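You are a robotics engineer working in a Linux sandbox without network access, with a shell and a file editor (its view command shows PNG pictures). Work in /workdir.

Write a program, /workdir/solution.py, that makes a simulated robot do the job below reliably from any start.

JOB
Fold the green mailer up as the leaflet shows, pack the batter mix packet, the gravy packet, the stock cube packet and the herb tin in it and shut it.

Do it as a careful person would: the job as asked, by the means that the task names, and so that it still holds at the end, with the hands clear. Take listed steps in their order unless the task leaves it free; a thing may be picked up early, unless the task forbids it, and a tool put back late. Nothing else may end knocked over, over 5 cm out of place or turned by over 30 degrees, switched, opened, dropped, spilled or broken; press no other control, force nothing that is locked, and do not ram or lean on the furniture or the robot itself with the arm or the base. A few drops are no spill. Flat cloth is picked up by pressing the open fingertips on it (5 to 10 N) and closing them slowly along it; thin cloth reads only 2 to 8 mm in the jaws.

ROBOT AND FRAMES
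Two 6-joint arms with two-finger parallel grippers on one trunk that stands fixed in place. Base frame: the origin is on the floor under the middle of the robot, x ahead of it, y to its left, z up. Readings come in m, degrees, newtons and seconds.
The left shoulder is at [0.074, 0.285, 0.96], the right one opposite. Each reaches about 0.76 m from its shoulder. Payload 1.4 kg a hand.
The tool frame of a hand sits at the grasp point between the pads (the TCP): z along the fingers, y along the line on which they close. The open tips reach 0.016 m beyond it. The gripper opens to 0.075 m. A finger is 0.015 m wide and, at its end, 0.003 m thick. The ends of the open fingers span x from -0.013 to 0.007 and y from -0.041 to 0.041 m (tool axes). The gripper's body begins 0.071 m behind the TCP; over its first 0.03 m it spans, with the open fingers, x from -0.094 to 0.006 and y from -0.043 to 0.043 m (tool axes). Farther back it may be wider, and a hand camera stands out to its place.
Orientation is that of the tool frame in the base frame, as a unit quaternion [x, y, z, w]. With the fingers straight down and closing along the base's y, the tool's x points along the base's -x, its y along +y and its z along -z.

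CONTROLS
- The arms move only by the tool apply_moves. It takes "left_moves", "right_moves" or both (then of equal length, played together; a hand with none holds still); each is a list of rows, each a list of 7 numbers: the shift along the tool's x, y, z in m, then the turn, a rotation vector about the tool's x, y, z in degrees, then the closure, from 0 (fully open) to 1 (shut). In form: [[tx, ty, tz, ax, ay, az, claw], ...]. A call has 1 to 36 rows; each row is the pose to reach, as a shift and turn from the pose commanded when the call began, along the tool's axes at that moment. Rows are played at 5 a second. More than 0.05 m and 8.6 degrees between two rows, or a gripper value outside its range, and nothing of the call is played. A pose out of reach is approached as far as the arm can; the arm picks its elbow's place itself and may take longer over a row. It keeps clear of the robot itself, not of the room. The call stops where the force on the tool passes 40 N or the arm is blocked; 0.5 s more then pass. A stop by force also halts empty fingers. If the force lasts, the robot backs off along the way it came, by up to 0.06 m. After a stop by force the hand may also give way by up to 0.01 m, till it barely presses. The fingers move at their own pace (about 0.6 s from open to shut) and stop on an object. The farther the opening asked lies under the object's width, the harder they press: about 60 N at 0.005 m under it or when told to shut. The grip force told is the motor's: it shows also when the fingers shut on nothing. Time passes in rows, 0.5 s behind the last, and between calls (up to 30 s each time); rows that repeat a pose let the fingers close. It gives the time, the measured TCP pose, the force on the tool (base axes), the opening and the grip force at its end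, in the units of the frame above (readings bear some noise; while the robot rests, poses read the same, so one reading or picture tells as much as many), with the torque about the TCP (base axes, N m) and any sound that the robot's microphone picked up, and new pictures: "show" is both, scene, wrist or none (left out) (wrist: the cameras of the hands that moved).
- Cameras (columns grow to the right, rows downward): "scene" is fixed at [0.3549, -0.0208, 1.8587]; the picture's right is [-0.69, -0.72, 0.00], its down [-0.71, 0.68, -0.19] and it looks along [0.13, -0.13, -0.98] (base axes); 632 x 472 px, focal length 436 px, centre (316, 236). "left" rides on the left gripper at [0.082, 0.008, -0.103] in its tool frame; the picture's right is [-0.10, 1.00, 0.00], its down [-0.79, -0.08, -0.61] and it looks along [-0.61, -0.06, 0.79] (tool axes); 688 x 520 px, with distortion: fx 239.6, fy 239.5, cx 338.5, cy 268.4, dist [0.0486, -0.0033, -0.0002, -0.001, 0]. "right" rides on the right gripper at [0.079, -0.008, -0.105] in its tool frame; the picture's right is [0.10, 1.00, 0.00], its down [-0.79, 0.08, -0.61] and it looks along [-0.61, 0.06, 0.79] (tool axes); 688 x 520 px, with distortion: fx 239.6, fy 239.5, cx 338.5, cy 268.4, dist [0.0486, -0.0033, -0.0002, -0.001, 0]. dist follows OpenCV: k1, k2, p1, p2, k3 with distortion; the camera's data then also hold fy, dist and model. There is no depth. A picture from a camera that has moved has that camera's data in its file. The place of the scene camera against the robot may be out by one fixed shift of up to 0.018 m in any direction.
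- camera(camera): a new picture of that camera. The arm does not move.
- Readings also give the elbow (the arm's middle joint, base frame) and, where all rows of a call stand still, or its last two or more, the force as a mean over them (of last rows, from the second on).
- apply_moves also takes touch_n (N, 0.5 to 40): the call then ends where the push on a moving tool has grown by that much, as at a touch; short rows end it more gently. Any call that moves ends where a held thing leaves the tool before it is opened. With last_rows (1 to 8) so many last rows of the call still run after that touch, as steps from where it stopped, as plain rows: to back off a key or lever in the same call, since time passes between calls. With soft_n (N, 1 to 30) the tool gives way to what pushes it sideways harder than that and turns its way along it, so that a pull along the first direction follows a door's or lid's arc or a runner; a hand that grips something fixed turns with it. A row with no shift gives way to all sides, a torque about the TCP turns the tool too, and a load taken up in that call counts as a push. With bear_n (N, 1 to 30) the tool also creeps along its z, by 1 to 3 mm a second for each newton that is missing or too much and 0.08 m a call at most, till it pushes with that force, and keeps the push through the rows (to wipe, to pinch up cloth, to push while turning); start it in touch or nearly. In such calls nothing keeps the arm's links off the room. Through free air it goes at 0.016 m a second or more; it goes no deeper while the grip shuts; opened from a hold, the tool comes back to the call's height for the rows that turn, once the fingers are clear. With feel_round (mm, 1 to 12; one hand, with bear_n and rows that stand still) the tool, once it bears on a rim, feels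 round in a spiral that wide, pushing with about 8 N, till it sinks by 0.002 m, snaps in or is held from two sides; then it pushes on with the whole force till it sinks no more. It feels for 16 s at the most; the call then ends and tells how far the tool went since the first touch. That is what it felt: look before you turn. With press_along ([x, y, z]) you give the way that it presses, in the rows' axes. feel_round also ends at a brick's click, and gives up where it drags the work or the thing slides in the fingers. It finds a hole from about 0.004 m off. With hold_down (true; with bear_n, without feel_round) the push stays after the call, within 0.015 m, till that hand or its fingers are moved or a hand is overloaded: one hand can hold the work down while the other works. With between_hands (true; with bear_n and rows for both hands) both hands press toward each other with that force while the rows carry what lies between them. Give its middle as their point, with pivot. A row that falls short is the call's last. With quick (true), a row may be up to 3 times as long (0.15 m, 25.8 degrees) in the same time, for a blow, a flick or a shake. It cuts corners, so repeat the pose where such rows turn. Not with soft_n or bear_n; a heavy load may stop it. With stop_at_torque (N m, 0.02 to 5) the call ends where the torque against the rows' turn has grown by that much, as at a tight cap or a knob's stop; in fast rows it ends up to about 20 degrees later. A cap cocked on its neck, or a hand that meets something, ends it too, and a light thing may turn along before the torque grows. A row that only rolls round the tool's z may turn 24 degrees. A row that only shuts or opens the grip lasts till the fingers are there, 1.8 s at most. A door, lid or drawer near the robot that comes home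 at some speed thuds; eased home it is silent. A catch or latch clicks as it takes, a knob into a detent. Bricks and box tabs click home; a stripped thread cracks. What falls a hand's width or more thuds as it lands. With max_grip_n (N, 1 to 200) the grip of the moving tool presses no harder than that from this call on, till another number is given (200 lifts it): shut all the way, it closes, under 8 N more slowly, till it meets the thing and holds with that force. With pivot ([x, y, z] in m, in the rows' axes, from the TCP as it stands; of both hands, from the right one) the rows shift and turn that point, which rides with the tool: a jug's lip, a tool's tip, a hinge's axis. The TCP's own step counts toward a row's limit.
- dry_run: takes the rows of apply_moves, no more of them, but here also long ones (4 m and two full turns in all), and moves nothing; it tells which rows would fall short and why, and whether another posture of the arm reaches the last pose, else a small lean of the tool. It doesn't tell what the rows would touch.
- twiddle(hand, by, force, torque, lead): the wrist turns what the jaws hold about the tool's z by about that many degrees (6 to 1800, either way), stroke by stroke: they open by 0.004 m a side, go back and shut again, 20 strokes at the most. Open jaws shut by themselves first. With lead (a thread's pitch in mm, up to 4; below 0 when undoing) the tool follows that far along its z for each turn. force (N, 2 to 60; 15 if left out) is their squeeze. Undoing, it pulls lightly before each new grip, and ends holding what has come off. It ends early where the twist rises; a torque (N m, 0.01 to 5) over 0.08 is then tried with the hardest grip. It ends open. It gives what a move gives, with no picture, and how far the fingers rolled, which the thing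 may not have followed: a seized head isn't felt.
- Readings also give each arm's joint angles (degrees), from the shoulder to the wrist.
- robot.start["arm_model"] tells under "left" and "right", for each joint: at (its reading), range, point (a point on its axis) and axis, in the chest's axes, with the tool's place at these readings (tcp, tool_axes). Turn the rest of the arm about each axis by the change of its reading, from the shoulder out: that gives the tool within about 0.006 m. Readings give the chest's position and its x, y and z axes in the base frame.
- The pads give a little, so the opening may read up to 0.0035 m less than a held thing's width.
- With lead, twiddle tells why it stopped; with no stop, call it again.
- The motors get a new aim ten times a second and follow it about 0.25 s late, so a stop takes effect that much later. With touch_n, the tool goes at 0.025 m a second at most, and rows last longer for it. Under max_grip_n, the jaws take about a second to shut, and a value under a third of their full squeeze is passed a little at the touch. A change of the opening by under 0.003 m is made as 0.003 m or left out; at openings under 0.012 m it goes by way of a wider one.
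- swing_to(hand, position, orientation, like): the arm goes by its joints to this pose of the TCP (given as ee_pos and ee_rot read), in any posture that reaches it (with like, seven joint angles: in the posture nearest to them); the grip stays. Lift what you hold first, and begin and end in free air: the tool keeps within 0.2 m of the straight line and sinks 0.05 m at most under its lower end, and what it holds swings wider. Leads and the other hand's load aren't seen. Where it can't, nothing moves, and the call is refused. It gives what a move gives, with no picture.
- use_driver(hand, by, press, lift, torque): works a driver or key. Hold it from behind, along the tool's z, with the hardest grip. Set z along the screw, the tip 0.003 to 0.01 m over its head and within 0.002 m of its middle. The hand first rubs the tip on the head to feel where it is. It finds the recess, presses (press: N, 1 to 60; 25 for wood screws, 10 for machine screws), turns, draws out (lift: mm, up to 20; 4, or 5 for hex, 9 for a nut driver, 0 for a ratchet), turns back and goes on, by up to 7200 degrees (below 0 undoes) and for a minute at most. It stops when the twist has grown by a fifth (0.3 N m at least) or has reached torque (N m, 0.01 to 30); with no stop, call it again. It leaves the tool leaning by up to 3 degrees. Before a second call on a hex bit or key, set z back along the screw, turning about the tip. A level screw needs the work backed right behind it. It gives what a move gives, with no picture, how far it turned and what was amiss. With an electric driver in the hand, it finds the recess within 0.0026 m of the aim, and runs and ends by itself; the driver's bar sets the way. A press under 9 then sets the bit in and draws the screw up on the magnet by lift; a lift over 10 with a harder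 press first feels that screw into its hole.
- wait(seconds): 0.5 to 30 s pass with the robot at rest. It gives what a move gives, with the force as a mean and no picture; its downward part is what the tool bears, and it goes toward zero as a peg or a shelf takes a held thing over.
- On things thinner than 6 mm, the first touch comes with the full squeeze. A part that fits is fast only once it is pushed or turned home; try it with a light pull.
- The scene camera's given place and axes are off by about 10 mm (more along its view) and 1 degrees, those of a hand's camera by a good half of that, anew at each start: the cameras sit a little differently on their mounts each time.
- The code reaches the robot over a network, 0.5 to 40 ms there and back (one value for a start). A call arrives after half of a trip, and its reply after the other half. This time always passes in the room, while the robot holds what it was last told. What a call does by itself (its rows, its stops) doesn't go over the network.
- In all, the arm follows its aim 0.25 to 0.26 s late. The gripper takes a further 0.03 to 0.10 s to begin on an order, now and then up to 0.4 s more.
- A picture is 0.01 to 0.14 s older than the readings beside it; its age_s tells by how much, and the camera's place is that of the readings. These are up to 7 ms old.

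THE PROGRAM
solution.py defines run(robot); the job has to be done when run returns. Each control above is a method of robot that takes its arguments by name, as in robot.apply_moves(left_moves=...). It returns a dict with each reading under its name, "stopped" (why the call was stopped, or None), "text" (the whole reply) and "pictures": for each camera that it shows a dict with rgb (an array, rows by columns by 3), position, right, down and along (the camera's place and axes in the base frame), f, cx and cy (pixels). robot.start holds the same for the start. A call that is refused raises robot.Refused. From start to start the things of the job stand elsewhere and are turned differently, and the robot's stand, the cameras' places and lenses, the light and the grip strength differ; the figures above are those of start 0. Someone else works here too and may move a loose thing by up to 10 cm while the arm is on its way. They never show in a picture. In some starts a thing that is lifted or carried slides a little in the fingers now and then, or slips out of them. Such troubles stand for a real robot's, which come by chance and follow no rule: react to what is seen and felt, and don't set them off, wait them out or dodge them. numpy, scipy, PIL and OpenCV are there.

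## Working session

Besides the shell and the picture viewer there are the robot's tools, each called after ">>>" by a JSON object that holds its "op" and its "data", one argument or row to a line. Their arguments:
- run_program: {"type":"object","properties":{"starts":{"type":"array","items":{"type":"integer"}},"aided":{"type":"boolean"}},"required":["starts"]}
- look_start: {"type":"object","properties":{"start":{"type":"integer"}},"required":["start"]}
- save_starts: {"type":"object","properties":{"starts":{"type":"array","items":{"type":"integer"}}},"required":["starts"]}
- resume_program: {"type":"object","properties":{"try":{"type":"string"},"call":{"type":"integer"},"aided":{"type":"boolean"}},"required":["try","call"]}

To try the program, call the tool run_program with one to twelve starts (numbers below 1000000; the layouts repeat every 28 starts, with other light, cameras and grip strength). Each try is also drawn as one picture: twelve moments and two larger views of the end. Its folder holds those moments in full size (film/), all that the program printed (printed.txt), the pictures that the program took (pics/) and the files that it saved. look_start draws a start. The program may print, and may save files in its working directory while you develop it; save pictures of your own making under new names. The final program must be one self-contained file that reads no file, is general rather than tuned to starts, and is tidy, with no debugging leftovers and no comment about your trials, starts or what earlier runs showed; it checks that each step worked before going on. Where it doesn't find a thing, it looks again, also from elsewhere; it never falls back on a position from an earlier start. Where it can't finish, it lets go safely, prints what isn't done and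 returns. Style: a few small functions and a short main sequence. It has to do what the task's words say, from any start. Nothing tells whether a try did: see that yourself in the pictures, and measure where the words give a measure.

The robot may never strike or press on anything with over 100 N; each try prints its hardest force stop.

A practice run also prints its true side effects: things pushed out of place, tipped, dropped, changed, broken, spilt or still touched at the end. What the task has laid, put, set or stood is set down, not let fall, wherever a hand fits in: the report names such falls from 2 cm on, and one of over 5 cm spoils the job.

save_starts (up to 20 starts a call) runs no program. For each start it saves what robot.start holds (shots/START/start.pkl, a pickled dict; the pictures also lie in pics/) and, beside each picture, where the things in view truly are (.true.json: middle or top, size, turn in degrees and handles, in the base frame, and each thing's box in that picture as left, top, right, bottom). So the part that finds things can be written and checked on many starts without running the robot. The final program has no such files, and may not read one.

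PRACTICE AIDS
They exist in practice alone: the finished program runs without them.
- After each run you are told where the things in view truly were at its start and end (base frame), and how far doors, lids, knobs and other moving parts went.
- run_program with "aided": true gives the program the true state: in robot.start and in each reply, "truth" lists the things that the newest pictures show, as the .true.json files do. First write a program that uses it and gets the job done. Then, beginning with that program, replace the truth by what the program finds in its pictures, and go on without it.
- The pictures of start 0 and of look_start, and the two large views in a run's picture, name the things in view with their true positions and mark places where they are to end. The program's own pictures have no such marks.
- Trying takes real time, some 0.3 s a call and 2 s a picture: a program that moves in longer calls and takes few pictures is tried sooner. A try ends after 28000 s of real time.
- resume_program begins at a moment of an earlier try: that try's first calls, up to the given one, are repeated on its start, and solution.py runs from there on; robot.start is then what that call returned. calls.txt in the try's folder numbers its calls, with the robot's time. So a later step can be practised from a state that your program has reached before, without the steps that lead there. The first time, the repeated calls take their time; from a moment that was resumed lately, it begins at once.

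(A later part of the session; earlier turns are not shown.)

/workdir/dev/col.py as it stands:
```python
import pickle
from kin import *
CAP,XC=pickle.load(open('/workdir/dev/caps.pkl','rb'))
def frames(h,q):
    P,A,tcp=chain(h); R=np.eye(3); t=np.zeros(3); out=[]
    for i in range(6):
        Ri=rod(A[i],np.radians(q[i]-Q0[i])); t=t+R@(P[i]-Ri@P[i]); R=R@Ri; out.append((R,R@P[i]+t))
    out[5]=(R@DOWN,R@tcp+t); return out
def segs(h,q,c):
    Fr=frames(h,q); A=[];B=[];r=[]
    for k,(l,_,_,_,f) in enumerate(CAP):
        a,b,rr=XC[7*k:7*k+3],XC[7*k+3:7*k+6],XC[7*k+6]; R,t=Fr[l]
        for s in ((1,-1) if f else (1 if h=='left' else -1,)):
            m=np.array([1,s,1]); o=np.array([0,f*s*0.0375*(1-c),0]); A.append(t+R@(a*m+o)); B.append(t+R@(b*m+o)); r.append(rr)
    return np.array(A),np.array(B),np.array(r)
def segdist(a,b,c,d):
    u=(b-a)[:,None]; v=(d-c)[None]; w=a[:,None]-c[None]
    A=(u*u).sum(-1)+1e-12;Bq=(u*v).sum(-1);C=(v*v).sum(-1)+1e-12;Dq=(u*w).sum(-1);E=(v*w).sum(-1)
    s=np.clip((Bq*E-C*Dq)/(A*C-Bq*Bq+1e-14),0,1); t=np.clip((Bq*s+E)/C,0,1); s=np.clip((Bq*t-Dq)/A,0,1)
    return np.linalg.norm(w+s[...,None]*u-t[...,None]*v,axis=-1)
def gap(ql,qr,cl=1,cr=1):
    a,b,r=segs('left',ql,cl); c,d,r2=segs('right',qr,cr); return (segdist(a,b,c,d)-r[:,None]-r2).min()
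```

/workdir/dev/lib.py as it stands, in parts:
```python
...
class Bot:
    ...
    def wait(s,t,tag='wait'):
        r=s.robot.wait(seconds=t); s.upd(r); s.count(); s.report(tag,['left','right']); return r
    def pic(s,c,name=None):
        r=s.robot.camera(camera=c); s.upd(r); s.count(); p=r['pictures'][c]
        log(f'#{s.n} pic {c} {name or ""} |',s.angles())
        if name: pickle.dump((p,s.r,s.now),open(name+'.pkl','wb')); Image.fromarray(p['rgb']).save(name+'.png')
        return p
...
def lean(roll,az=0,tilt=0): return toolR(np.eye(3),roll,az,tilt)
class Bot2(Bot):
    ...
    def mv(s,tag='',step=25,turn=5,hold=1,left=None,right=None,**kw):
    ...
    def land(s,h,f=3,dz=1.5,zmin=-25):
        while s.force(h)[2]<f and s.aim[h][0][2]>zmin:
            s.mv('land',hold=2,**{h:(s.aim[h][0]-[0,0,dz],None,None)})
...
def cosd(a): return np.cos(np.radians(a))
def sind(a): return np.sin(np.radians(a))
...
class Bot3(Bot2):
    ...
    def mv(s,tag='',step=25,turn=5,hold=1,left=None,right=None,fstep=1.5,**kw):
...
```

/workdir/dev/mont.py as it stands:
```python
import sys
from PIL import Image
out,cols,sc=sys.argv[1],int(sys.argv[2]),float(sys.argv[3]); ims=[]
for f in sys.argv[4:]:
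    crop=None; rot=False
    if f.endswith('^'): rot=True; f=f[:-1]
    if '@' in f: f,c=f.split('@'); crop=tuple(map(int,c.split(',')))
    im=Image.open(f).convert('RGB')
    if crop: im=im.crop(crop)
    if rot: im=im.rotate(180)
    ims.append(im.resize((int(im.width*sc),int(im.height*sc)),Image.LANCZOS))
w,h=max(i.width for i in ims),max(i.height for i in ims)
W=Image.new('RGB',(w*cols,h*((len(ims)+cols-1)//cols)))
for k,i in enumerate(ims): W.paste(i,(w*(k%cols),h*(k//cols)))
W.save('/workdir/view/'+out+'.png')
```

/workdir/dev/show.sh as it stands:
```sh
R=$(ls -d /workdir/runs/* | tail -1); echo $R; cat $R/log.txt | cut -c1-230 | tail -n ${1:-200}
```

>>> {"op": "resume_program", "data": {
  "try": "025_start21",
  "call": 18,
  "aided": true
}}

```text
start 21: the program ran to its end; ended at 69 s after 22 calls; force stops 0; side effects: kit box is still touched; picture: runs/026_start21/film.png
truly, at the start (base frame, m): green mailer middle [0.414, 0.092, 0.741], turned -101.0 degrees; batter mix packet middle [0.533, -0.244, 0.755], turned -33.0 degrees; green mailer inside top [0.418, 0.091, 0.743], turned -101.0 degrees; gravy packet middle [0.489, -0.304, 0.754], turned -38.0 degrees; stock cube packet middle [0.445, -0.363, 0.753], turned -34.0 degrees; herb tin middle [0.401, -0.423, 0.754], turned -39.0 degrees; green mailer right front ear middle [0.291, -0.021, 0.741], turned to -0.0 degrees (shut 90.0, open 0.0); green mailer front wall middle [0.317, 0.112, 0.741], turned to 0.0 degrees (shut 90.0, open 0.0); green mailer right outer wall middle [0.386, -0.046, 0.741], turned to 0.0 degrees (shut 90.0, open 0.0); green mailer right wall top middle [0.378, -0.081, 0.741], turned to 0.0 degrees (shut 90.0, open 0.0); green mailer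 right inner wall middle [0.371, -0.116, 0.741], turned to 0.0 degrees (shut 90.0, open 0.0); green mailer right back ear middle [0.483, -0.06, 0.741], turned to 0.0 degrees (shut 90.0, open 0.0); small steel tray middle [0.469, -0.331, 0.746], turned -36.0 degrees; green mailer left front ear middle [0.345, 0.243, 0.741], turned to -0.0 degrees (shut 90.0, open 0.0); green mailer back wall middle [0.511, 0.072, 0.741], turned to -0.0 degrees (shut 90.0, open 0.0); green mailer left outer wall middle [0.442, 0.23, 0.741], turned to 0.0 degrees (shut 90.0, open 0.0)
truly, at the end (base frame, m): green mailer middle [0.414, 0.092, 0.741], turned -101.0 degrees; batter mix packet middle [0.533, -0.244, 0.755], turned -33.0 degrees; green mailer inside top [0.418, 0.091, 0.743], turned -101.0 degrees; gravy packet middle [0.489, -0.304, 0.754], turned -38.0 degrees; stock cube packet middle [0.445, -0.363, 0.753], turned -34.0 degrees; herb tin middle [0.401, -0.423, 0.754], turned -39.0 degrees; green mailer right inner wall middle [0.371, -0.116, 0.743], turned to 1.0 degrees (shut 90.0, open 0.0); green mailer right wall top middle [0.378, -0.082, 0.742], turned to 1.1 degrees (shut 90.0, open 0.0); green mailer front wall middle [0.317, 0.111, 0.741], turned to 0.0 degrees (shut 90.0, open 0.0); green mailer back wall middle [0.511, 0.072, 0.741], turned to 0.0 degrees (shut 90.0, open 0.0); green mailer right outer wall middle [0.386, -0.046, 0.741], turned to -0.0 degrees (shut 90.0, open 0.0); green mailer left outer wall middle [0.442, 0.23, 0.741], turned to 0.0 degrees (shut 90.0, open 0.0); green mailer right back ear middle [0.483, -0.06, 0.741], turned to 0.0 degrees (shut 90.0, open 0.0); green mailer right front ear middle [0.291, -0.021, 0.741], turned to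 0.0 degrees (shut 90.0, open 0.0); green mailer left front ear middle [0.345, 0.243, 0.741], turned to 0.0 degrees (shut 90.0, open 0.0); green mailer left back ear middle [0.536, 0.204, 0.741], turned to 0.0 degrees (shut 90.0, open 0.0)
truly, parts that move: green mailer right front ear turns from 90 (shut) to 0 (open) degrees: -0 at the start, -0 to -0 on the way, 0 at the end; green mailer front wall turns from 90 (shut) to 0 (open) degrees: 0 at the start, 0 to 0 on the way, 0 at the end; green mailer right outer wall turns from 90 (shut) to 0 (open) degrees: 0 at the start, 0 to 0.2 on the way, -0 at the end; green mailer right wall top turns from 90 (shut) to 0 (open) degrees: 0 at the start, 0 to 1.1 on the way, 1.1 at the end; green mailer right inner wall turns from 90 (shut) to 0 (open) degrees: 0 at the start, 0 to 1 on the way, 1 at the end; green mailer right back ear turns from 90 (shut) to 0 (open) degrees: 0 at the start, 0 to 0 on the way, 0 at the end; green mailer left front ear turns from 90 (shut) to 0 (open) degrees: -0 at the start, -0 to -0 on the way, 0 at the end; green mailer back wall turns from 90 (shut) to 0 (open) degrees: -0 at the start, -0 to -0 on the way, 0 at the end
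```

```bash
cd /workdir; dev/show.sh; R=$(ls -d runs/* | tail -1); python3 dev/mont.py m 3 1.4 $R/{a30,a60,e}.png@150,130,530,420^
```

```text
/workdir/runs/026_start21
#19 arc4 | r(243 -2.4 5.0) e(-1 -2 1) r(0 1 0) F(6 0 -2) g75 | M(0 0 1 y0 t0) RO=0.2 RT=1.1 RI=1  
#20 arc8 | r(228 -1.2 18.7) e(-16 -1 10) r(1 4 2) F(1 -1 -1) g75 | M(0 0 1 y0 t0) RT=1.1 RI=1  
#21 arc12 | r(224 -2.4 23.8) e(-19 -2 11) r(0 5 2) F(0 0 -2) g75 | M(0 0 1 y0 t0) RT=1.1 RI=1  
#22 arc16 | r(222 -0.3 28.3) e(-20 0 11) r(1 5 2) F(0 0 -2) g75 | M(0 0 1 y0 t0) RT=1.1 RI=1  
#23 arc20 | r(219 0.4 32.9) e(-22 0 11) r(1 5 2) F(0 -1 -1) g75 | M(0 0 1 y0 t0) RT=1.1 RI=1  
#24 arc25 | r(215 1.8 37.8) e(-24 2 10) r(1 6 2) F(1 0 -2) g75 | M(0 0 1 y0 t0) RT=1.1 RI=1  
#25 arc30 | r(211 1.2 41.4) e(-25 1 9) r(1 6 2) F(0 1 -2) g75 | M(0 0 1 y0 t0) RT=1.1 RI=1  
#26 pic right a30 | RT=1.1 RI=1
#27 arc35 | r(206 2.5 43.8) e(-27 2 6) r(1 6 2) F(0 1 -1) g75 | M(0 0 1 y0 t0) RT=1.1 RI=1  
#28 arc40 | r(202 4.1 48.3) e(-27 4 6) r(1 6 2) F(0 -1 -1) g75 | M(0 0 1 y0 t0) RT=1.1 RI=1  
#29 arc45 | r(198 4.3 51.0) e(-28 4 5) r(1 6 2) F(2 -2 0) g75 | M(0 0 1 y0 t0) RT=1.1 RI=1  
#30 arc50 | r(192 4.0 52.0) e(-29 4 2) r(1 6 1) F(2 -1 0) g75 | M(0 0 1 y0 t0) RT=1.1 RI=1  
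#31 arc55 | r(188 4.6 51.1) e(-28 5 -3) r(1 6 1) F(2 -2 0) g75 | M(0 0 1 y0 t0) RT=1.1 RI=1  
#32 arc60 | r(184 4.8 52.7) e(-28 5 -4) r(1 6 1) F(2 -1 0) g75 | M(0 0 1 y0 t0) RT=1.1 RI=1  
#33 pic right a60 | RT=1.1 RI=1
#34 arc65 | r(180 3.1 52.3) e(-27 3 -7) r(1 6 1) F(1 -2 0) g75 | M(0 0 1 y0 t0) RT=1.1 RI=1  
#35 arc70 | r(175 2.5 50.3) e(-26 3 -12) r(1 5 0) F(2 -2 0) g75 | M(0 0 1 y0 t0) RT=1.1 RI=1  
#36 rel | r(201 -6.2 56.0) e(0 -6 -6) r(-1 -1 0) F(1 -1 2) g75 | M(0 0 1 y0 t0) RT=1.1 RI=1  
#37 rel | r(260 1.1 58.7) e(0 1 -1) r(0 -1 0) F(-2 2 0) g75 | M(0 0 1 y0 t0) RT=1.1 RI=1  
#38 wait | l(-4 0.4 5.9) e(-4 0 1) r(0 1 1) F(-1 -1 21) g0 | r(260 1.3 58.7) e(0 1 -1) r(0 -1 0) F(-1 1 0) g75 | M(0 0 1 y0 t0) RT=1.1 RI=1  
#39 wait | l(-4 0.4 5.9) e(-4 0 1) r(0 1 1) F(0 0 20) g0 | r(260 1.3 58.7) e(0 1 -1) r(0 -1 0) F(-1 3 -1) g75 | M(0 0 1 y0 t0) RT=1.1 RI=1  
#40 pic right e | RT=1.1 RI=1
```

```bash
cd /workdir; cat > solution.py <<'E'
import sys; sys.path.insert(0,'/workdir/dev')
from lib import *
def run(robot):
    b=Bot3(robot,'/workdir/runs/026_start21/st/37.pkl')
    Rr=lean(90,180,60)
    b.mv(right=((255,0,20),Rr,0),hold=2)
    b.mv(step=3,right=((251,0,4),Rr,0))
    b.land('right',f=2.5,dz=2)
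    z=b.aim['right'][0][2]
    for x in (247,243,239,235,230,225,220):
        b.mv('in',step=2,right=((x,0,z),None,None,(-3,0,-1)))
    b.pic('right','b')
    for a in (10,20,30,40,50,60):
        b.mv(f'arc{a}',step=5,right=((108+112*cosd(a),0,112*sind(a)),lean(90,180,60-a*0.8),None,(0,0,0)))
    b.pic('right','c')
    b.mv('rel',step=5,right=((260,0,60),None,None))
    b.wait(1); b.wait(20)
    b.pic('right','e')
E
```

```text
(no output)
```

>>> {"op": "resume_program", "data": {
  "try": "026_start21",
  "call": 37,
  "aided": true
}}

```text
start 21: the program ran to its end; ended at 100 s after 23 calls; force stops 0; side effects: kit box is still touched; picture: runs/027_start21/film.png
truly, at the start (base frame, m): green mailer middle [0.414, 0.092, 0.741], turned -101.0 degrees; batter mix packet middle [0.533, -0.244, 0.755], turned -33.0 degrees; green mailer inside top [0.418, 0.091, 0.743], turned -101.0 degrees; gravy packet middle [0.489, -0.304, 0.754], turned -38.0 degrees; stock cube packet middle [0.445, -0.363, 0.753], turned -34.0 degrees; herb tin middle [0.401, -0.423, 0.754], turned -39.0 degrees; green mailer right front ear middle [0.291, -0.021, 0.741], turned to -0.0 degrees (shut 90.0, open 0.0); green mailer front wall middle [0.317, 0.112, 0.741], turned to 0.0 degrees (shut 90.0, open 0.0); green mailer right outer wall middle [0.386, -0.046, 0.741], turned to 0.0 degrees (shut 90.0, open 0.0); green mailer right wall top middle [0.378, -0.081, 0.741], turned to 0.0 degrees (shut 90.0, open 0.0); green mailer right inner wall middle [0.371, -0.116, 0.741], turned to 0.0 degrees (shut 90.0, open 0.0); green mailer right back ear middle [0.483, -0.06, 0.741], turned to 0.0 degrees (shut 90.0, open 0.0); small steel tray middle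 [0.469, -0.331, 0.746], turned -36.0 degrees; green mailer left front ear middle [0.345, 0.243, 0.741], turned to -0.0 degrees (shut 90.0, open 0.0); green mailer back wall middle [0.511, 0.072, 0.741], turned to -0.0 degrees (shut 90.0, open 0.0); green mailer left outer wall middle [0.442, 0.23, 0.741], turned to 0.0 degrees (shut 90.0, open 0.0)
truly, at the end (base frame, m): green mailer middle [0.417, 0.1, 0.741], turned -102.0 degrees; batter mix packet middle [0.533, -0.244, 0.755], turned -33.0 degrees; green mailer inside top [0.421, 0.099, 0.743], turned -102.0 degrees; gravy packet middle [0.489, -0.304, 0.754], turned -38.0 degrees; stock cube packet middle [0.445, -0.363, 0.753], turned -34.0 degrees; herb tin middle [0.401, -0.423, 0.754], turned -39.0 degrees; green mailer right inner wall middle [0.374, -0.108, 0.742], turned to 0.5 degrees (shut 90.0, open 0.0); green mailer right wall top middle [0.382, -0.074, 0.742], turned to 0.3 degrees (shut 90.0, open 0.0); green mailer front wall middle [0.32, 0.119, 0.742], turned to 0.0 degrees (shut 90.0, open 0.0); green mailer back wall middle [0.514, 0.08, 0.741], turned to 0.0 degrees (shut 90.0, open 0.0); green mailer right outer wall middle [0.389, -0.038, 0.741], turned to -0.0 degrees (shut 90.0, open 0.0); green mailer left outer wall middle [0.445, 0.238, 0.742], turned to 0.0 degrees (shut 90.0, open 0.0); green mailer right front ear middle [0.294, -0.013, 0.742], turned to 0.0 degrees (shut 90.0, open 0.0); green mailer right back ear middle [0.486, -0.052, 0.742], turned to 0.1 degrees (shut 90.0, open 0.0); green mailer left front ear middle [0.348, 0.251, 0.742], turned to 0.0 degrees (shut 90.0, open 0.0); green mailer left back ear middle [0.54, 0.212, 0.742], turned to 0.0 degrees (shut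 90.0, open 0.0)
truly, parts that move: green mailer right front ear turns from 90 (shut) to 0 (open) degrees: -0 at the start, -0 to -0 on the way, 0 at the end; green mailer front wall turns from 90 (shut) to 0 (open) degrees: 0 at the start, 0 to 0 on the way, 0 at the end; green mailer right outer wall turns from 90 (shut) to 0 (open) degrees: 0 at the start, 0 to 2.3 on the way, -0 at the end; green mailer right wall top turns from 90 (shut) to 0 (open) degrees: 0 at the start, 0 to 1.7 on the way, 0.3 at the end; green mailer right inner wall turns from 90 (shut) to 0 (open) degrees: 0 at the start, 0 to 1.4 on the way, 0.5 at the end; green mailer right back ear turns from 90 (shut) to 0 (open) degrees: 0 at the start, 0 to 0.1 on the way, 0.1 at the end; green mailer left front ear turns from 90 (shut) to 0 (open) degrees: -0 at the start, -0 to -0 on the way, 0 at the end; green mailer back wall turns from 90 (shut) to 0 (open) degrees: -0 at the start, -0 to -0 on the way, 0 at the end
```

```bash
cd /workdir; dev/show.sh; R=$(ls -d runs/* | tail -1); python3 dev/mont.py m 3 1.4 $R/{b,c,e}.png@150,130,530,420^
```

```text
/workdir/runs/027_start21
#38  | r(256 -0.3 17.7) e(1 0 -2) r(0 -1 0) F(0 0 1) g75 | M(0 0 1 y0 t0) RT=1.1 RI=1  
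#39  | r(253 -0.8 3.0) e(2 -1 -1) r(0 0 0) F(0 0 1) g75 | M(0 0 1 y0 t0) RT=1.1 RI=1  
#40 land | r(254 -2.4 0.5) e(3 -2 -2) r(-1 -1 0) F(1 -1 2) g75 | M(0 0 1 y0 t0) RT=1.1 RI=1  
#41 land | r(253 -2.6 -0.4) e(2 -3 0) r(-1 -1 0) F(2 0 3) g75 | M(0 0 1 y0 t0) RT=1.1 RI=1  
#42 in | r(246 -1.9 -0.4) e(-1 -2 0) r(0 0 0) F(2 0 1) g75 | M(0 0 1 y0 t0) RT=0.9 RI=1  
#43 in | r(245 -2.3 -0.7) e(2 -2 -1) r(-1 0 0) F(7 0 3) g75 | M(0 0 1 y0 t0) RT=0.9 RI=1  
#44 in | r(244 -2.4 -0.5) e(5 -2 0) r(-1 0 -1) F(10 1 5) g75 | M(0 0 1 y0 t0) RT=0.9 RI=1  
#45 in | r(244 -2.3 -0.3) e(9 -2 0) r(-2 0 -1) F(12 0 7) g75 | M(0 0 1 y0 t0) RT=0.9 RI=1  
#46 in | r(243 -2.5 -0.4) e(13 -2 0) r(-3 -1 -2) F(14 -1 8) g75 | M(0 0 1 y0 t0) RT=0.9 RI=1  
#47 in | r(238 -1.9 -0.5) e(13 -2 -1) r(-3 -1 -2) F(13 0 8) g75 | M(-4 1 1 y-1 t0) RT=0.9 RI=0.9  
#48 in | r(235 -1.3 -0.6) e(15 -1 -1) r(-3 -1 -2) F(14 -1 8) g75 | M(-8 1 1 y-1 t0) RO=0.2 RT=0.9 RI=0.9  
#49 pic right b | RO=0.2 RT=0.9 RI=0.9
#50 arc10 | r(235 -0.0 9.2) e(16 0 -10) r(-1 -3 -2) F(5 0 -1) g75 | M(-8 1 1 y-1 t0) RO=2.3 RT=1.7 RI=1.4  
#51 arc20 | r(213 -2.1 37.3) e(-1 -2 -1) r(0 0 0) F(0 0 -1) g75 | M(-8 1 1 y-1 t0) RT=0.3 RI=0.5  
#52 arc30 | r(207 -1.9 53.0) e(2 -2 -3) r(0 0 0) F(0 0 -1) g75 | M(-8 1 1 y-1 t0) RT=0.3 RI=0.5  
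#53 arc40 | r(194 -1.5 71.3) e(0 -2 -1) r(0 0 0) F(0 -2 0) g75 | M(-8 1 1 y-1 t0) RT=0.3 RI=0.5  
#54 arc50 | r(180 -1.8 84.6) e(0 -2 -1) r(0 0 0) F(2 -1 0) g75 | M(-8 1 1 y-1 t0) RT=0.3 RI=0.5  
#55 arc60 | r(164 -1.5 93.9) e(0 -1 -3) r(0 0 0) F(2 -2 1) g75 | M(-8 1 1 y-1 t0) RT=0.3 RI=0.5  
#56 pic right c | RT=0.3 RI=0.5
#57 rel | r(260 0.3 57.6) e(0 0 -2) r(0 0 0) F(-1 2 0) g75 | M(-8 1 1 y-1 t0) RT=0.3 RI=0.5  
#58 wait | l(-9 2.1 5.9) e(-9 2 1) r(0 2 1) F(-2 -1 23) g0 | r(260 0.4 57.7) e(0 0 -2) r(0 0 0) F(-1 2 -1) g75 | M(-8 1 1 y-1 t0) RT=0.3 RI=0.5  
#59 wait | l(-9 2.2 5.9) e(-9 2 1) r(0 2 1) F(-2 0 22) g0 | r(260 0.4 57.7) e(0 0 -2) r(0 0 0) F(-2 1 -1) g75 | M(-8 1 1 y-1 t0) RT=0.3 RI=0.5  
#60 pic right e | RT=0.3 RI=0.5
```

```bash
cd /workdir; ls; ls dev runs | head -80; cat dev/lib.py
```

```text
dev
pics
runs
shots
solution.py
start0
view
dev:
__pycache__
best.pkl
cam.py
capfit.py
caps.pkl
col.py
dry.pkl
errfit.py
fit0.py
jl.py
kin.py
lib.py
mock.py
mont.py
plan.py
poses.pkl
refine.py
show.sh

runs:
003_start10
004_start10
005_start10
006_start10
007_start21
008_start21
009_start21
010_start21
011_start21
012_start21
013_start21
014_start21
015_start21
016_start21
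017_start21
018_start21
019_start21
020_start21
021_start21
022_start21
023_start21
024_start21
025_start21
026_start21
027_start21
import numpy as np, pickle, os
from PIL import Image
from kin import *
from col import gap
SHORT={'front wall':'F','back wall':'B','lid':'Lid','tuck flap':'Tuck','left lid wing':'LW','right lid wing':'RW',
 'left front ear':'LFe','right front ear':'RFe','left back ear':'LBe','right back ear':'RBe','left outer wall':'LO','right outer wall':'RO',
 'left wall top':'LT','right wall top':'RT','left inner wall':'LI','right inner wall':'RI'}
LOG=open('log.txt','a')
def log(*a): print(*a,file=LOG,flush=True)
class Bot:
    def __init__(s,robot,state=None):
        s.robot=robot; s.r=robot.start; s.n=0
        s.cmd={h:s.pose(h) for h in('left','right')}
        s.claw={h:1-min(1,s.r[h+'_finger_gap']/0.075) for h in('left','right')}
        s.truth={}; s.upd(robot.start)
        if state: s.cmd,s.claw=pickle.load(open(state,'rb'))
    def upd(s,r):
        if 'clock' in r: s.r=r
        s.now={t['name'].replace('green mailer ',''):t for t in r.get('truth',[])}
        s.truth.update(s.now)
    def resync(s):
        for h in s.cmd: s.cmd[h]=s.pose(h)
    def count(s):
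        s.n+=1; os.makedirs('st',exist_ok=True); pickle.dump((s.cmd,s.claw),open(f'st/{s.n}.pkl','wb'))
    def pose(s,h): return np.array(s.r[h+'_ee_pos']),Rot.from_quat(s.r[h+'_ee_rot']).as_matrix()
    def angles(s): return ' '.join(f"{v}={s.now[k]['now']:g}" for k,v in SHORT.items() if k in s.now and abs(s.now[k]['now'])>0.15)
    def frame(s):
        m=s.truth['green mailer']; return np.array([m['centre'][0],m['centre'][1],0.74]),rz(m['yaw'])
    def report(s,tag,hands):
        o,M=s.frame() if 'green mailer' in s.truth else (np.zeros(3),np.eye(3))
        t=f"#{s.n} {tag} t={s.r['clock']:.0f}"
        for h in hands:
            p,R=s.pose(h); e=M.T@(p-s.cmd[h][0])*1000
            t+=f" | {h[0]} m{np.round(M.T@(p-o)*1000).astype(int).tolist()} e{np.round(e).astype(int).tolist()} F{np.round(M.T@s.r[h+'_contact_force']).astype(int).tolist()} g{s.r[h+'_finger_gap']*1000:.0f}"
        m=s.truth.get('green mailer')
        if m: t+=f" | M{m['centre']} {m['yaw']:.0f} {m['tilt']}"
        log(t,'|',s.angles(),('STOP '+str(s.r['stopped'])) if s.r['stopped'] else '',[f'{k}:{v}' for k,v in s.r.items() if 'sound' in k or 'heard' in k] or '')
    def play(s,paths,tag='',**kw):
        "paths: hand -> list of (p,R,claw), all equally long"
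        n=len(next(iter(paths.values()))); show=kw.pop('show',None)
        for a in range(0,n,36):
            args={}
            for h,P in paths.items():
                p0,R0=s.cmd[h]
                args[h+'_moves']=[[*map(float,R0.T@(p-p0)),*map(float,Rot.from_matrix(R0.T@R).as_rotvec(degrees=True)),float(c)] for p,R,c in P[a:a+36]]
            if show and a+36>=n: args['show']=show
            r=s.robot.apply_moves(**args,**kw); s.upd(r)
            for h,P in paths.items():
                p,R,c=P[a:a+36][-1]; s.cmd[h]=(p,R); s.claw[h]=c
            short=[f'{k[:5]}: {v}' for k,v in r.items() if 'out of reach' in k]
            if short: log('   SHORT!',short)
            if r['stopped'] or short: s.resync()
            g=gap(q6(r,'left'),q6(r,'right'),s.claw['left'],s.claw['right'])
            if g<0.012: log('   GAP!',round(g*1000))
            s.count(); s.report(tag,paths)
            if r['stopped']: break
        return r
    def go(s,tag='',step=0.03,turn=7,hold=0,left=None,right=None,**kw):
        "left/right: list of waypoints (p,R,claw), None keeps; lists equally long"
        W={h:w if isinstance(w,list) else [w] for h,w in(('left',left),('right',right)) if w is not None}
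        cur={h:(*s.cmd[h],s.claw[h]) for h in W}; paths={h:[] for h in W}
        for i in range(max(len(w) for w in W.values())):
            tg={h:tuple(c if v is None else v for v,c in zip(w[min(i,len(w)-1)],cur[h])) for h,w in W.items()}
            d={h:Rot.from_matrix(cur[h][1].T@tg[h][1]).as_rotvec(degrees=True) for h in W}
            n=int(np.ceil(max([1]+[max(np.linalg.norm(np.array(tg[h][0])-cur[h][0])/step,np.linalg.norm(d[h])/turn) for h in W])-1e-6))
            for h in W:
                for k in range(1,n+1):
                    f=k/n; paths[h].append((cur[h][0]+f*(np.array(tg[h][0])-cur[h][0]),cur[h][1]@rv(f*d[h]),cur[h][2]+f*(tg[h][2]-cur[h][2])))
                cur[h]=paths[h][-1]
        for h in W: paths[h]+=[paths[h][-1]]*hold
        return s.play(paths,tag,**kw)
    def swing(s,h,p,R,tag='swing',**kw):
        r=s.robot.swing_to(hand=h,position=list(map(float,p)),orientation=list(map(float,Rot.from_matrix(R).as_quat())),**kw); s.upd(r)
        s.cmd[h]=(np.array(p,float),R); s.count(); s.report(tag,[h]); return r
    def wait(s,t,tag='wait'):
        r=s.robot.wait(seconds=t); s.upd(r); s.count(); s.report(tag,['left','right']); return r
    def pic(s,c,name=None):
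        r=s.robot.camera(camera=c); s.upd(r); s.count(); p=r['pictures'][c]
        log(f'#{s.n} pic {c} {name or ""} |',s.angles())
        if name: pickle.dump((p,s.r,s.now),open(name+'.pkl','wb')); Image.fromarray(p['rgb']).save(name+'.png')
        return p
def toolR(M,roll,az,tilt):
    "roll: heading of the hypotenuse side (deg, mailer frame, 90=+Y); lean: tip points toward az by tilt"
    return M@rv(np.cross([0,0,-1],[np.cos(np.radians(az)),np.sin(np.radians(az)),0])*tilt)@rz(roll)@DOWN
def tip(P,R,y=0): return P-R@np.array([-0.003,y,0.016])
def clear(h,q):
    p,R,ps,ax=fk(h,q,True)
    S=[(ps[3],.045),(ps[4],.04),(ps[5],.04),(p+R@[-.044,0,-.12],.04),(p+R@[-.044,0,-.085],.06),(p+R@[.082,0,-.105],.02)]
    return min(np.linalg.norm(np.maximum(0,np.maximum(np.array([-.07,-.43,.84])-c,c-np.array([.17,.43,.89]))))-r for c,r in S)
def fric(h,q): return np.array([.35,.5+.09*abs(grav(h,q)[1]),.6,.7,.65,.6])
CAL21={'left':(np.array([0.72,-5.33,3.98,-4.49,0.81,-0.48]),np.array([0,.25,.05,.07,.94,.24])),
       'right':(np.array([-0.48,2.11,-2.56,2.8,0.49,-1.44]),np.array([0,-.04,.02,.66,-.18,.02]))}
TIP=np.array([-0.003,0,0.016])
def lean(roll,az=0,tilt=0): return toolR(np.eye(3),roll,az,tilt)
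class Bot2(Bot):
    "works in the mailer frame, in mm, with the fingertip's true place"
    def __init__(s,robot,state=None,cal=CAL21):
        Bot.__init__(s,robot); s.cal=cal; s.o,s.M=s.frame()
        s.q={h:q6(s.r,h) for h in cal}; s.dir={h:np.zeros(6) for h in cal}; s.aim={h:s.tipm(h) for h in cal}; s.ff=1
        if state:
            s.cmd,s.claw,s.q,s.dir,s.aim,s.o,s.M=pickle.load(open(state,'rb')); s.n=int(os.path.basename(state)[:-4])
    def count(s):
        s.n+=1; os.makedirs('st',exist_ok=True); pickle.dump((s.cmd,s.claw,s.q,s.dir,s.aim,s.o,s.M),open(f'st/{s.n}.pkl','wb'))
        pickle.dump({k:v for k,v in s.r.items() if k!='pictures'},open(f'st/r{s.n}.pkl','wb'))
    def resync(s):
        for h in s.cmd: s.cmd[h]=s.pose(h); s.q[h]=q6(s.r,h); s.dir[h]=np.zeros(6); s.aim[h]=s.tipm(h)
    def dq(s,h,q): return s.cal[h][0]+s.cal[h][1]*grav(h,q)
    def tipm(s,h):
        q=ik(h,*s.pose(h),q6(s.r,h))[0]; p,R=fk(h,q+s.dq(h,q)); return s.M.T@(p+R@TIP-s.o)*1000,s.M.T@R
    def solve(s,h,P,R,q):
        R=s.M@R; qt,e=ik(h,s.o+s.M@np.array(P)/1000-R@TIP,R,None if q is None else q+s.dq(h,q))
        q=qt-s.cal[h][0]; q=qt-s.dq(h,q)
        if e>1e-3 or np.any(q<LO+1) or np.any(q>HI-1): log('   IK!',h,np.round(P),round(e,4),q.round())
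        c=clear(h,qt)
        if c<0.01: log('   PLATFORM!',h,np.round(P),round(c,3))
        return q
    def report(s,tag,hands):
        t=f"#{s.n} {tag}"
        for h in hands:
            P,R=s.tipm(h); e=P-s.aim[h][0]; er=Rot.from_matrix(R@s.aim[h][1].T).as_rotvec(degrees=True)
            f=lambda v:' '.join(str(int(round(x))) for x in v)
            t+=f" | {h[0]}({f(P)}) e({f(e)}) r({f(er)}) F({f(s.M.T@s.r[h+'_contact_force'])}) g{s.r[h+'_finger_gap']*1000:.0f}"
        m=s.now.get('green mailer')
        if m:
            d=s.M.T@(np.array(m['centre'])-s.o)*1000; y=m['yaw']-np.degrees(np.arctan2(s.M[1,0],s.M[0,0]))
            t+=f" | M({d[0]:.0f} {d[1]:.0f} {d[2]:.0f} y{y:.0f} t{m['tilt']})"
        log(t,s.angles(),('STOP '+str(s.r['stopped'])) if s.r['stopped'] else '',[f'{k}:{v}' for k,v in s.r.items() if 'sound' in k or 'heard' in k] or '')
    def mv(s,tag='',step=25,turn=5,hold=1,left=None,right=None,**kw):
        W={h:w if isinstance(w,list) else [w] for h,w in(('left',left),('right',right)) if w is not None}
        cur={h:(*s.aim[h],s.claw[h]) for h in W}; paths={h:[] for h in W}
        for i in range(max(len(w) for w in W.values())):
            tg={h:tuple(c if v is None else v for v,c in zip(w[min(i,len(w)-1)],cur[h])) for h,w in W.items()}
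            d={h:Rot.from_matrix(cur[h][1].T@tg[h][1]).as_rotvec(degrees=True) for h in W}
            n=int(np.ceil(max([1]+[max(np.linalg.norm(np.array(tg[h][0])-cur[h][0])/step,np.linalg.norm(d[h])/turn) for h in W])-1e-6))
            for h in W:
                for k in range(1,n+1):
                    f=k/n; paths[h].append((cur[h][0]+f*(np.array(tg[h][0])-cur[h][0]),cur[h][1]@rv(f*d[h]),cur[h][2]+f*(tg[h][2]-cur[h][2])))
                cur[h]=paths[h][-1]
        rows={}
        for h in W:
            rows[h]=[]
            for P,R,c in paths[h]+[paths[h][-1]]*hold:
                q=s.solve(h,P,R,s.q[h]); s.dir[h]=np.clip(s.dir[h]+np.clip((q-s.q[h])/0.3,-1,1),-1,1); s.q[h]=q
                g=np.abs(grav(h,q)); fr=fric(h,q)
                rows[h].append((*fk(h,np.clip(q+s.ff*fr*s.dir[h],LO,HI)),c))
            s.aim[h]=cur[h][:2]
        return s.play(rows,tag,**kw)
    def settle(s,*hands,n=3,tol=1.0):
        for it in range(n):
            rows={}
            for h in hands:
                if np.linalg.norm(s.tipm(h)[0]-s.aim[h][0])<tol: continue
                q=ik(h,*s.pose(h),q6(s.r,h))[0]; qc=ik(h,*s.cmd[h],q)[0]; e=s.q[h]-q; fr=fric(h,q)
                new=np.where(np.sign(e)*(qc-q)>0.6*fr,qc+e,s.q[h]+0.9*fr*np.sign(e)); new=np.where(abs(e)<0.12,qc,new)
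                s.dir[h]=np.where(abs(e)<0.12,s.dir[h],np.sign(e)); rows[h]=[(*fk(h,new),s.claw[h])]
            if not rows: break
            s.play(rows,'settle')
    def force(s,h): return s.M.T@np.array(s.r.get(h+'_mean force',s.r[h+'_contact_force']))
    def land(s,h,f=3,dz=1.5,zmin=-25):
        while s.force(h)[2]<f and s.aim[h][0][2]>zmin:
            s.mv('land',hold=2,**{h:(s.aim[h][0]-[0,0,dz],None,None)})
    def jump(s,h,P,R,tag='jump'):
        q=s.solve(h,P,R,None); s.q[h]=q; s.dir[h]=np.zeros(6); s.aim[h]=(np.array(P,float),R)
        return s.swing(h,*fk(h,q),tag,like=list(map(float,np.insert(q,2,0))))
def cosd(a): return np.cos(np.radians(a))
def sind(a): return np.sin(np.radians(a))
KP=np.array([80,80,80,10,10,10.])
class Bot3(Bot2):
    "adds a working point on the tool (pt) and a force fed forward there (F), both per hand"
    def __init__(s,robot,state=None,cal=CAL21):
        s.pt={h:TIP.copy() for h in cal}; s.F={h:np.zeros(3) for h in cal}
        Bot2.__init__(s,robot,None,cal)
        if state:
            s.__dict__.update(pickle.load(open(state,'rb')))
    def count(s):
        s.n+=1; os.makedirs('st',exist_ok=True)
        pickle.dump({k:getattr(s,k) for k in 'cmd claw q dir aim o M n pt F'.split()},open(f'st/{s.n}.pkl','wb'))
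        pickle.dump({k:v for k,v in s.r.items() if k!='pictures'},open(f'st/r{s.n}.pkl','wb'))
    def use(s,h,y=0,x=-3,z=16):
        new=np.array([x,y,z])/1000; P,R=s.aim[h]; s.aim[h]=(P+R@(new-s.pt[h])*1000,R); s.pt[h]=new
    def tipm(s,h):
        q=ik(h,*s.pose(h),q6(s.r,h))[0]; p,R=fk(h,q+s.dq(h,q)); return s.M.T@(p+R@s.pt[h]-s.o)*1000,s.M.T@R
    def solve(s,h,P,R,q):
        R=s.M@R; qt,e=ik(h,s.o+s.M@np.array(P)/1000-R@s.pt[h],R,None if q is None else q+s.dq(h,q))
        q=qt-s.cal[h][0]; q=qt-s.dq(h,q)
        if e>1e-3 or np.any(q<LO+1) or np.any(q>HI-1): log('   IK!',h,np.round(P),round(e,4),q.round())
        c=clear(h,qt)
        if c<0.01: log('   PLATFORM!',h,np.round(P),round(c,3))
        return q
    def dforce(s,h,q,F):
        p,R,ps,ax=fk(h,q,True); return np.degrees(np.cross(ax,p+R@s.pt[h]-ps)@(s.M@F)/KP)
    def mv(s,tag='',step=25,turn=5,hold=1,left=None,right=None,fstep=1.5,**kw):
        "waypoints (P,R,claw[,F])"
        W={h:w if isinstance(w,list) else [w] for h,w in(('left',left),('right',right)) if w is not None}
        cur={h:(*s.aim[h],s.claw[h],s.F[h]) for h in W}; paths={h:[] for h in W}
        for i in range(max(len(w) for w in W.values())):
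            tg={h:tuple(c if v is None else np.array(v,float) for v,c in zip((*w[min(i,len(w)-1)],None),cur[h])) for h,w in W.items()}
            d={h:Rot.from_matrix(cur[h][1].T@tg[h][1]).as_rotvec(degrees=True) for h in W}
            n=int(np.ceil(max([1]+[max(np.linalg.norm(tg[h][0]-cur[h][0])/step,np.linalg.norm(d[h])/turn,np.linalg.norm(tg[h][3]-cur[h][3])/fstep) for h in W])-1e-6))
            for h in W:
                c,t=cur[h],tg[h]
                for k in range(1,n+1):
                    f=k/n; paths[h].append((c[0]+f*(t[0]-c[0]),c[1]@rv(f*d[h]),c[2]+f*(t[2]-c[2]),c[3]+f*(t[3]-c[3])))
                cur[h]=paths[h][-1]
        rows={}
        for h in W:
            rows[h]=[]
            for P,R,c,F in paths[h]+[paths[h][-1]]*hold:
                q=s.solve(h,P,R,s.q[h]); s.dir[h]=np.clip(s.dir[h]+np.clip((q-s.q[h])/0.3,-1,1),-1,1); s.q[h]=q
                rows[h].append((*fk(h,np.clip(q+s.ff*fric(h,q)*s.dir[h]+s.dforce(h,q,F),LO,HI)),c))
            s.aim[h]=cur[h][:2]; s.F[h]=cur[h][3]
        return s.play(rows,tag,**kw)
    def report(s,tag,hands):
        t=f"#{s.n} {tag}"
        for h in hands:
            P,R=s.tipm(h); e=P-s.aim[h][0]; er=Rot.from_matrix(R@s.aim[h][1].T).as_rotvec(degrees=True)
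            f=lambda v:' '.join(str(int(round(x))) for x in v)
            t+=f" | {h[0]}({P[0]:.0f} {P[1]:.1f} {P[2]:.1f}) e({f(e)}) r({f(er)}) F({f(s.M.T@s.r[h+'_contact_force'])}) g{s.r[h+'_finger_gap']*1000:.0f}"
        m=s.now.get('green mailer')
        if m:
            d=s.M.T@(np.array(m['centre'])-s.o)*1000; y=m['yaw']-np.degrees(np.arctan2(s.M[1,0],s.M[0,0]))
            t+=f" | M({d[0]:.0f} {d[1]:.0f} {d[2]:.0f} y{y:.0f} t{m['tilt']})"
        log(t,s.angles(),('STOP '+str(s.r['stopped'])) if s.r['stopped'] else '',[f'{k}:{v}' for k,v in s.r.items() if 'sound' in k or 'heard' in k] or '')
```

```bash
cd /workdir; cat solution.py; cat dev/kin.py; cat dev/cam.py; cat dev/show.sh
```

```text
import sys; sys.path.insert(0,'/workdir/dev')
from lib import *
def run(robot):
    b=Bot3(robot,'/workdir/runs/026_start21/st/37.pkl')
    Rr=lean(90,180,60)
    b.mv(right=((255,0,20),Rr,0),hold=2)
    b.mv(step=3,right=((251,0,4),Rr,0))
    b.land('right',f=2.5,dz=2)
    z=b.aim['right'][0][2]
    for x in (247,243,239,235,230,225,220):
        b.mv('in',step=2,right=((x,0,z),None,None,(-3,0,-1)))
    b.pic('right','b')
    for a in (10,20,30,40,50,60):
        b.mv(f'arc{a}',step=5,right=((108+112*cosd(a),0,112*sind(a)),lean(90,180,60-a*0.8),None,(0,0,0)))
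    b.pic('right','c')
    b.mv('rel',step=5,right=((260,0,60),None,None))
    b.wait(1); b.wait(20)
    b.pic('right','e')
import numpy as np
from scipy.spatial.transform import Rotation as Rot
np.set_printoptions(precision=4,suppress=True,linewidth=200)
def rv(v): return Rot.from_rotvec(np.radians(v)).as_matrix()
def rx(a): return rv([a,0,0])
def ry(a): return rv([0,a,0])
def rz(a): return rv([0,0,a])
DOWN=np.diag([-1.,1,-1])
LO=np.array([-148,-88,2,-88,2,-118.]); HI=np.array([173,118,175,88,178,118.])
Q0=np.array([0,0,90,90,90,0.])
def chain(hand):
    s=1 if hand=='left' else -1
    P=np.array([[.06,.3*s,-.0409],[.08,.3*s,0],[.08,.3*s,.264],[.325,.3*s,.324],[.3645,.3*s,.25],[.325,.3*s,.2147]])+[0,0,.96]
    A=np.array([[0,0,-s],[0,1,0],[0,1,0],[0,1,0],[s,0,0],[0,0,s]],float)
    return P,A,np.array([.281,.3*s,.0837+.96])
def rod(a,t):
    K=np.array([[0,-a[2],a[1]],[a[2],0,-a[0]],[-a[1],a[0],0]]); return np.eye(3)+np.sin(t)*K+(1-np.cos(t))*K@K
def fk(hand,q,full=False):
    P,A,tcp=chain(hand); R=np.eye(3); t=np.zeros(3); ps=[];ax=[]
    for i in range(6):
        ps.append(R@P[i]+t); ax.append(R@A[i])
        Ri=rod(A[i],np.radians(q[i]-Q0[i])); t=t+R@(P[i]-Ri@P[i]); R=R@Ri
    p=R@tcp+t
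    if full: return p,R@DOWN,np.array(ps),np.array(ax)
    return p,R@DOWN
def jac(hand,q):
    p,R,ps,ax=fk(hand,q,True)
    return np.r_[np.cross(ax,p-ps).T,ax.T]
def ik(hand,p,R,q=None):
    s=1 if hand=='left' else -1
    if q is None:
        az=np.degrees(np.arctan2(p[1]-.3*s,p[0]-.06)); q=np.array([-s*az,40,90,40,90,0.])
    q=np.array(q,float)
    for it in range(60):
        pp,RR,ps,ax=fk(hand,q,True)
        e=np.r_[p-pp,0.2*Rot.from_matrix(R@RR.T).as_rotvec()]
        if np.linalg.norm(e)<1e-5: break
        J=np.r_[np.cross(ax,pp-ps).T,0.2*ax.T]
        d=np.degrees(J.T@np.linalg.solve(J@J.T+1e-4*np.eye(6),e)); d*=min(1,20/np.abs(d).max())
        q=np.clip(q+d,LO,HI)
    return q,np.linalg.norm(e)
def q6(r,h): return np.delete(np.array(r[h+'_joint angles']),2)
def grav(h,q):
    p,R,ps,ax=fk(h,q,True)
    ms=[(1.2,(ps[1]+ps[2])/2,2),(1.0,(ps[2]+ps[3])/2,3),(0.45,ps[4],4),(0.4,ps[5],5),(0.6,p+R@[-0.04,0,-0.11],6)]
    return np.array([sum(m*9.81*np.cross(c-ps[i],[0,0,-1])@ax[i] for m,c,l in ms if l>i) for i in range(6)])
import numpy as np, cv2
def cam_pose(p): return np.array(p['position'],float),np.array([p['right'],p['down'],p['along']],float).T
def intr(p):
    return np.array([[p['f'],0,p['cx']],[0,p.get('fy',p['f']),p['cy']],[0,0,1.]]),np.array(p.get('dist',np.zeros(5)),float)
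def proj(p,X,pose=None):
    c,R=pose or cam_pose(p); Y=(np.asarray(X,float)-c)@R; z=np.maximum(Y[...,2],1e-3); x,y=Y[...,0]/z,Y[...,1]/z
    K,d=intr(p); r2=np.minimum(x*x+y*y,6); k=1+d[0]*r2+d[1]*r2**2
    xd=x*k+2*d[2]*x*y+d[3]*(r2+2*x*x); yd=y*k+d[2]*(r2+2*y*y)+2*d[3]*x*y
    return np.stack([K[0,0]*xd+K[0,2],K[1,1]*yd+K[1,2]],-1)
def rectify(p,o,M,pose=None,x=(-.27,.27),y=(-.16,.35),res=0.0005,z=0.003):
    X,Y=np.meshgrid(np.arange(x[0],x[1],res),np.arange(y[1],y[0],-res))
    uv=proj(p,o+np.stack([X,Y,np.full_like(X,z)],-1)@M.T,pose).astype(np.float32)
    return cv2.remap(p['rgb'],uv[...,0],uv[...,1],cv2.INTER_CUBIC)
def ray(p,uv,pose=None):
    c,R=pose or cam_pose(p); K,d=intr(p)
    n=cv2.undistortPoints(np.array(uv,float).reshape(-1,1,2),K,d).reshape(-1,2); v=np.c_[n,np.ones(len(n))]@R.T
    return c,v/np.linalg.norm(v,axis=1,keepdims=True)
def onplane(p,uv,z,pose=None):
    c,v=ray(p,uv,pose); return c+v*((z-c[2])/v[:,2:])
R=$(ls -d /workdir/runs/* | tail -1); echo $R; cat $R/log.txt | cut -c1-230 | tail -n ${1:-200}
```

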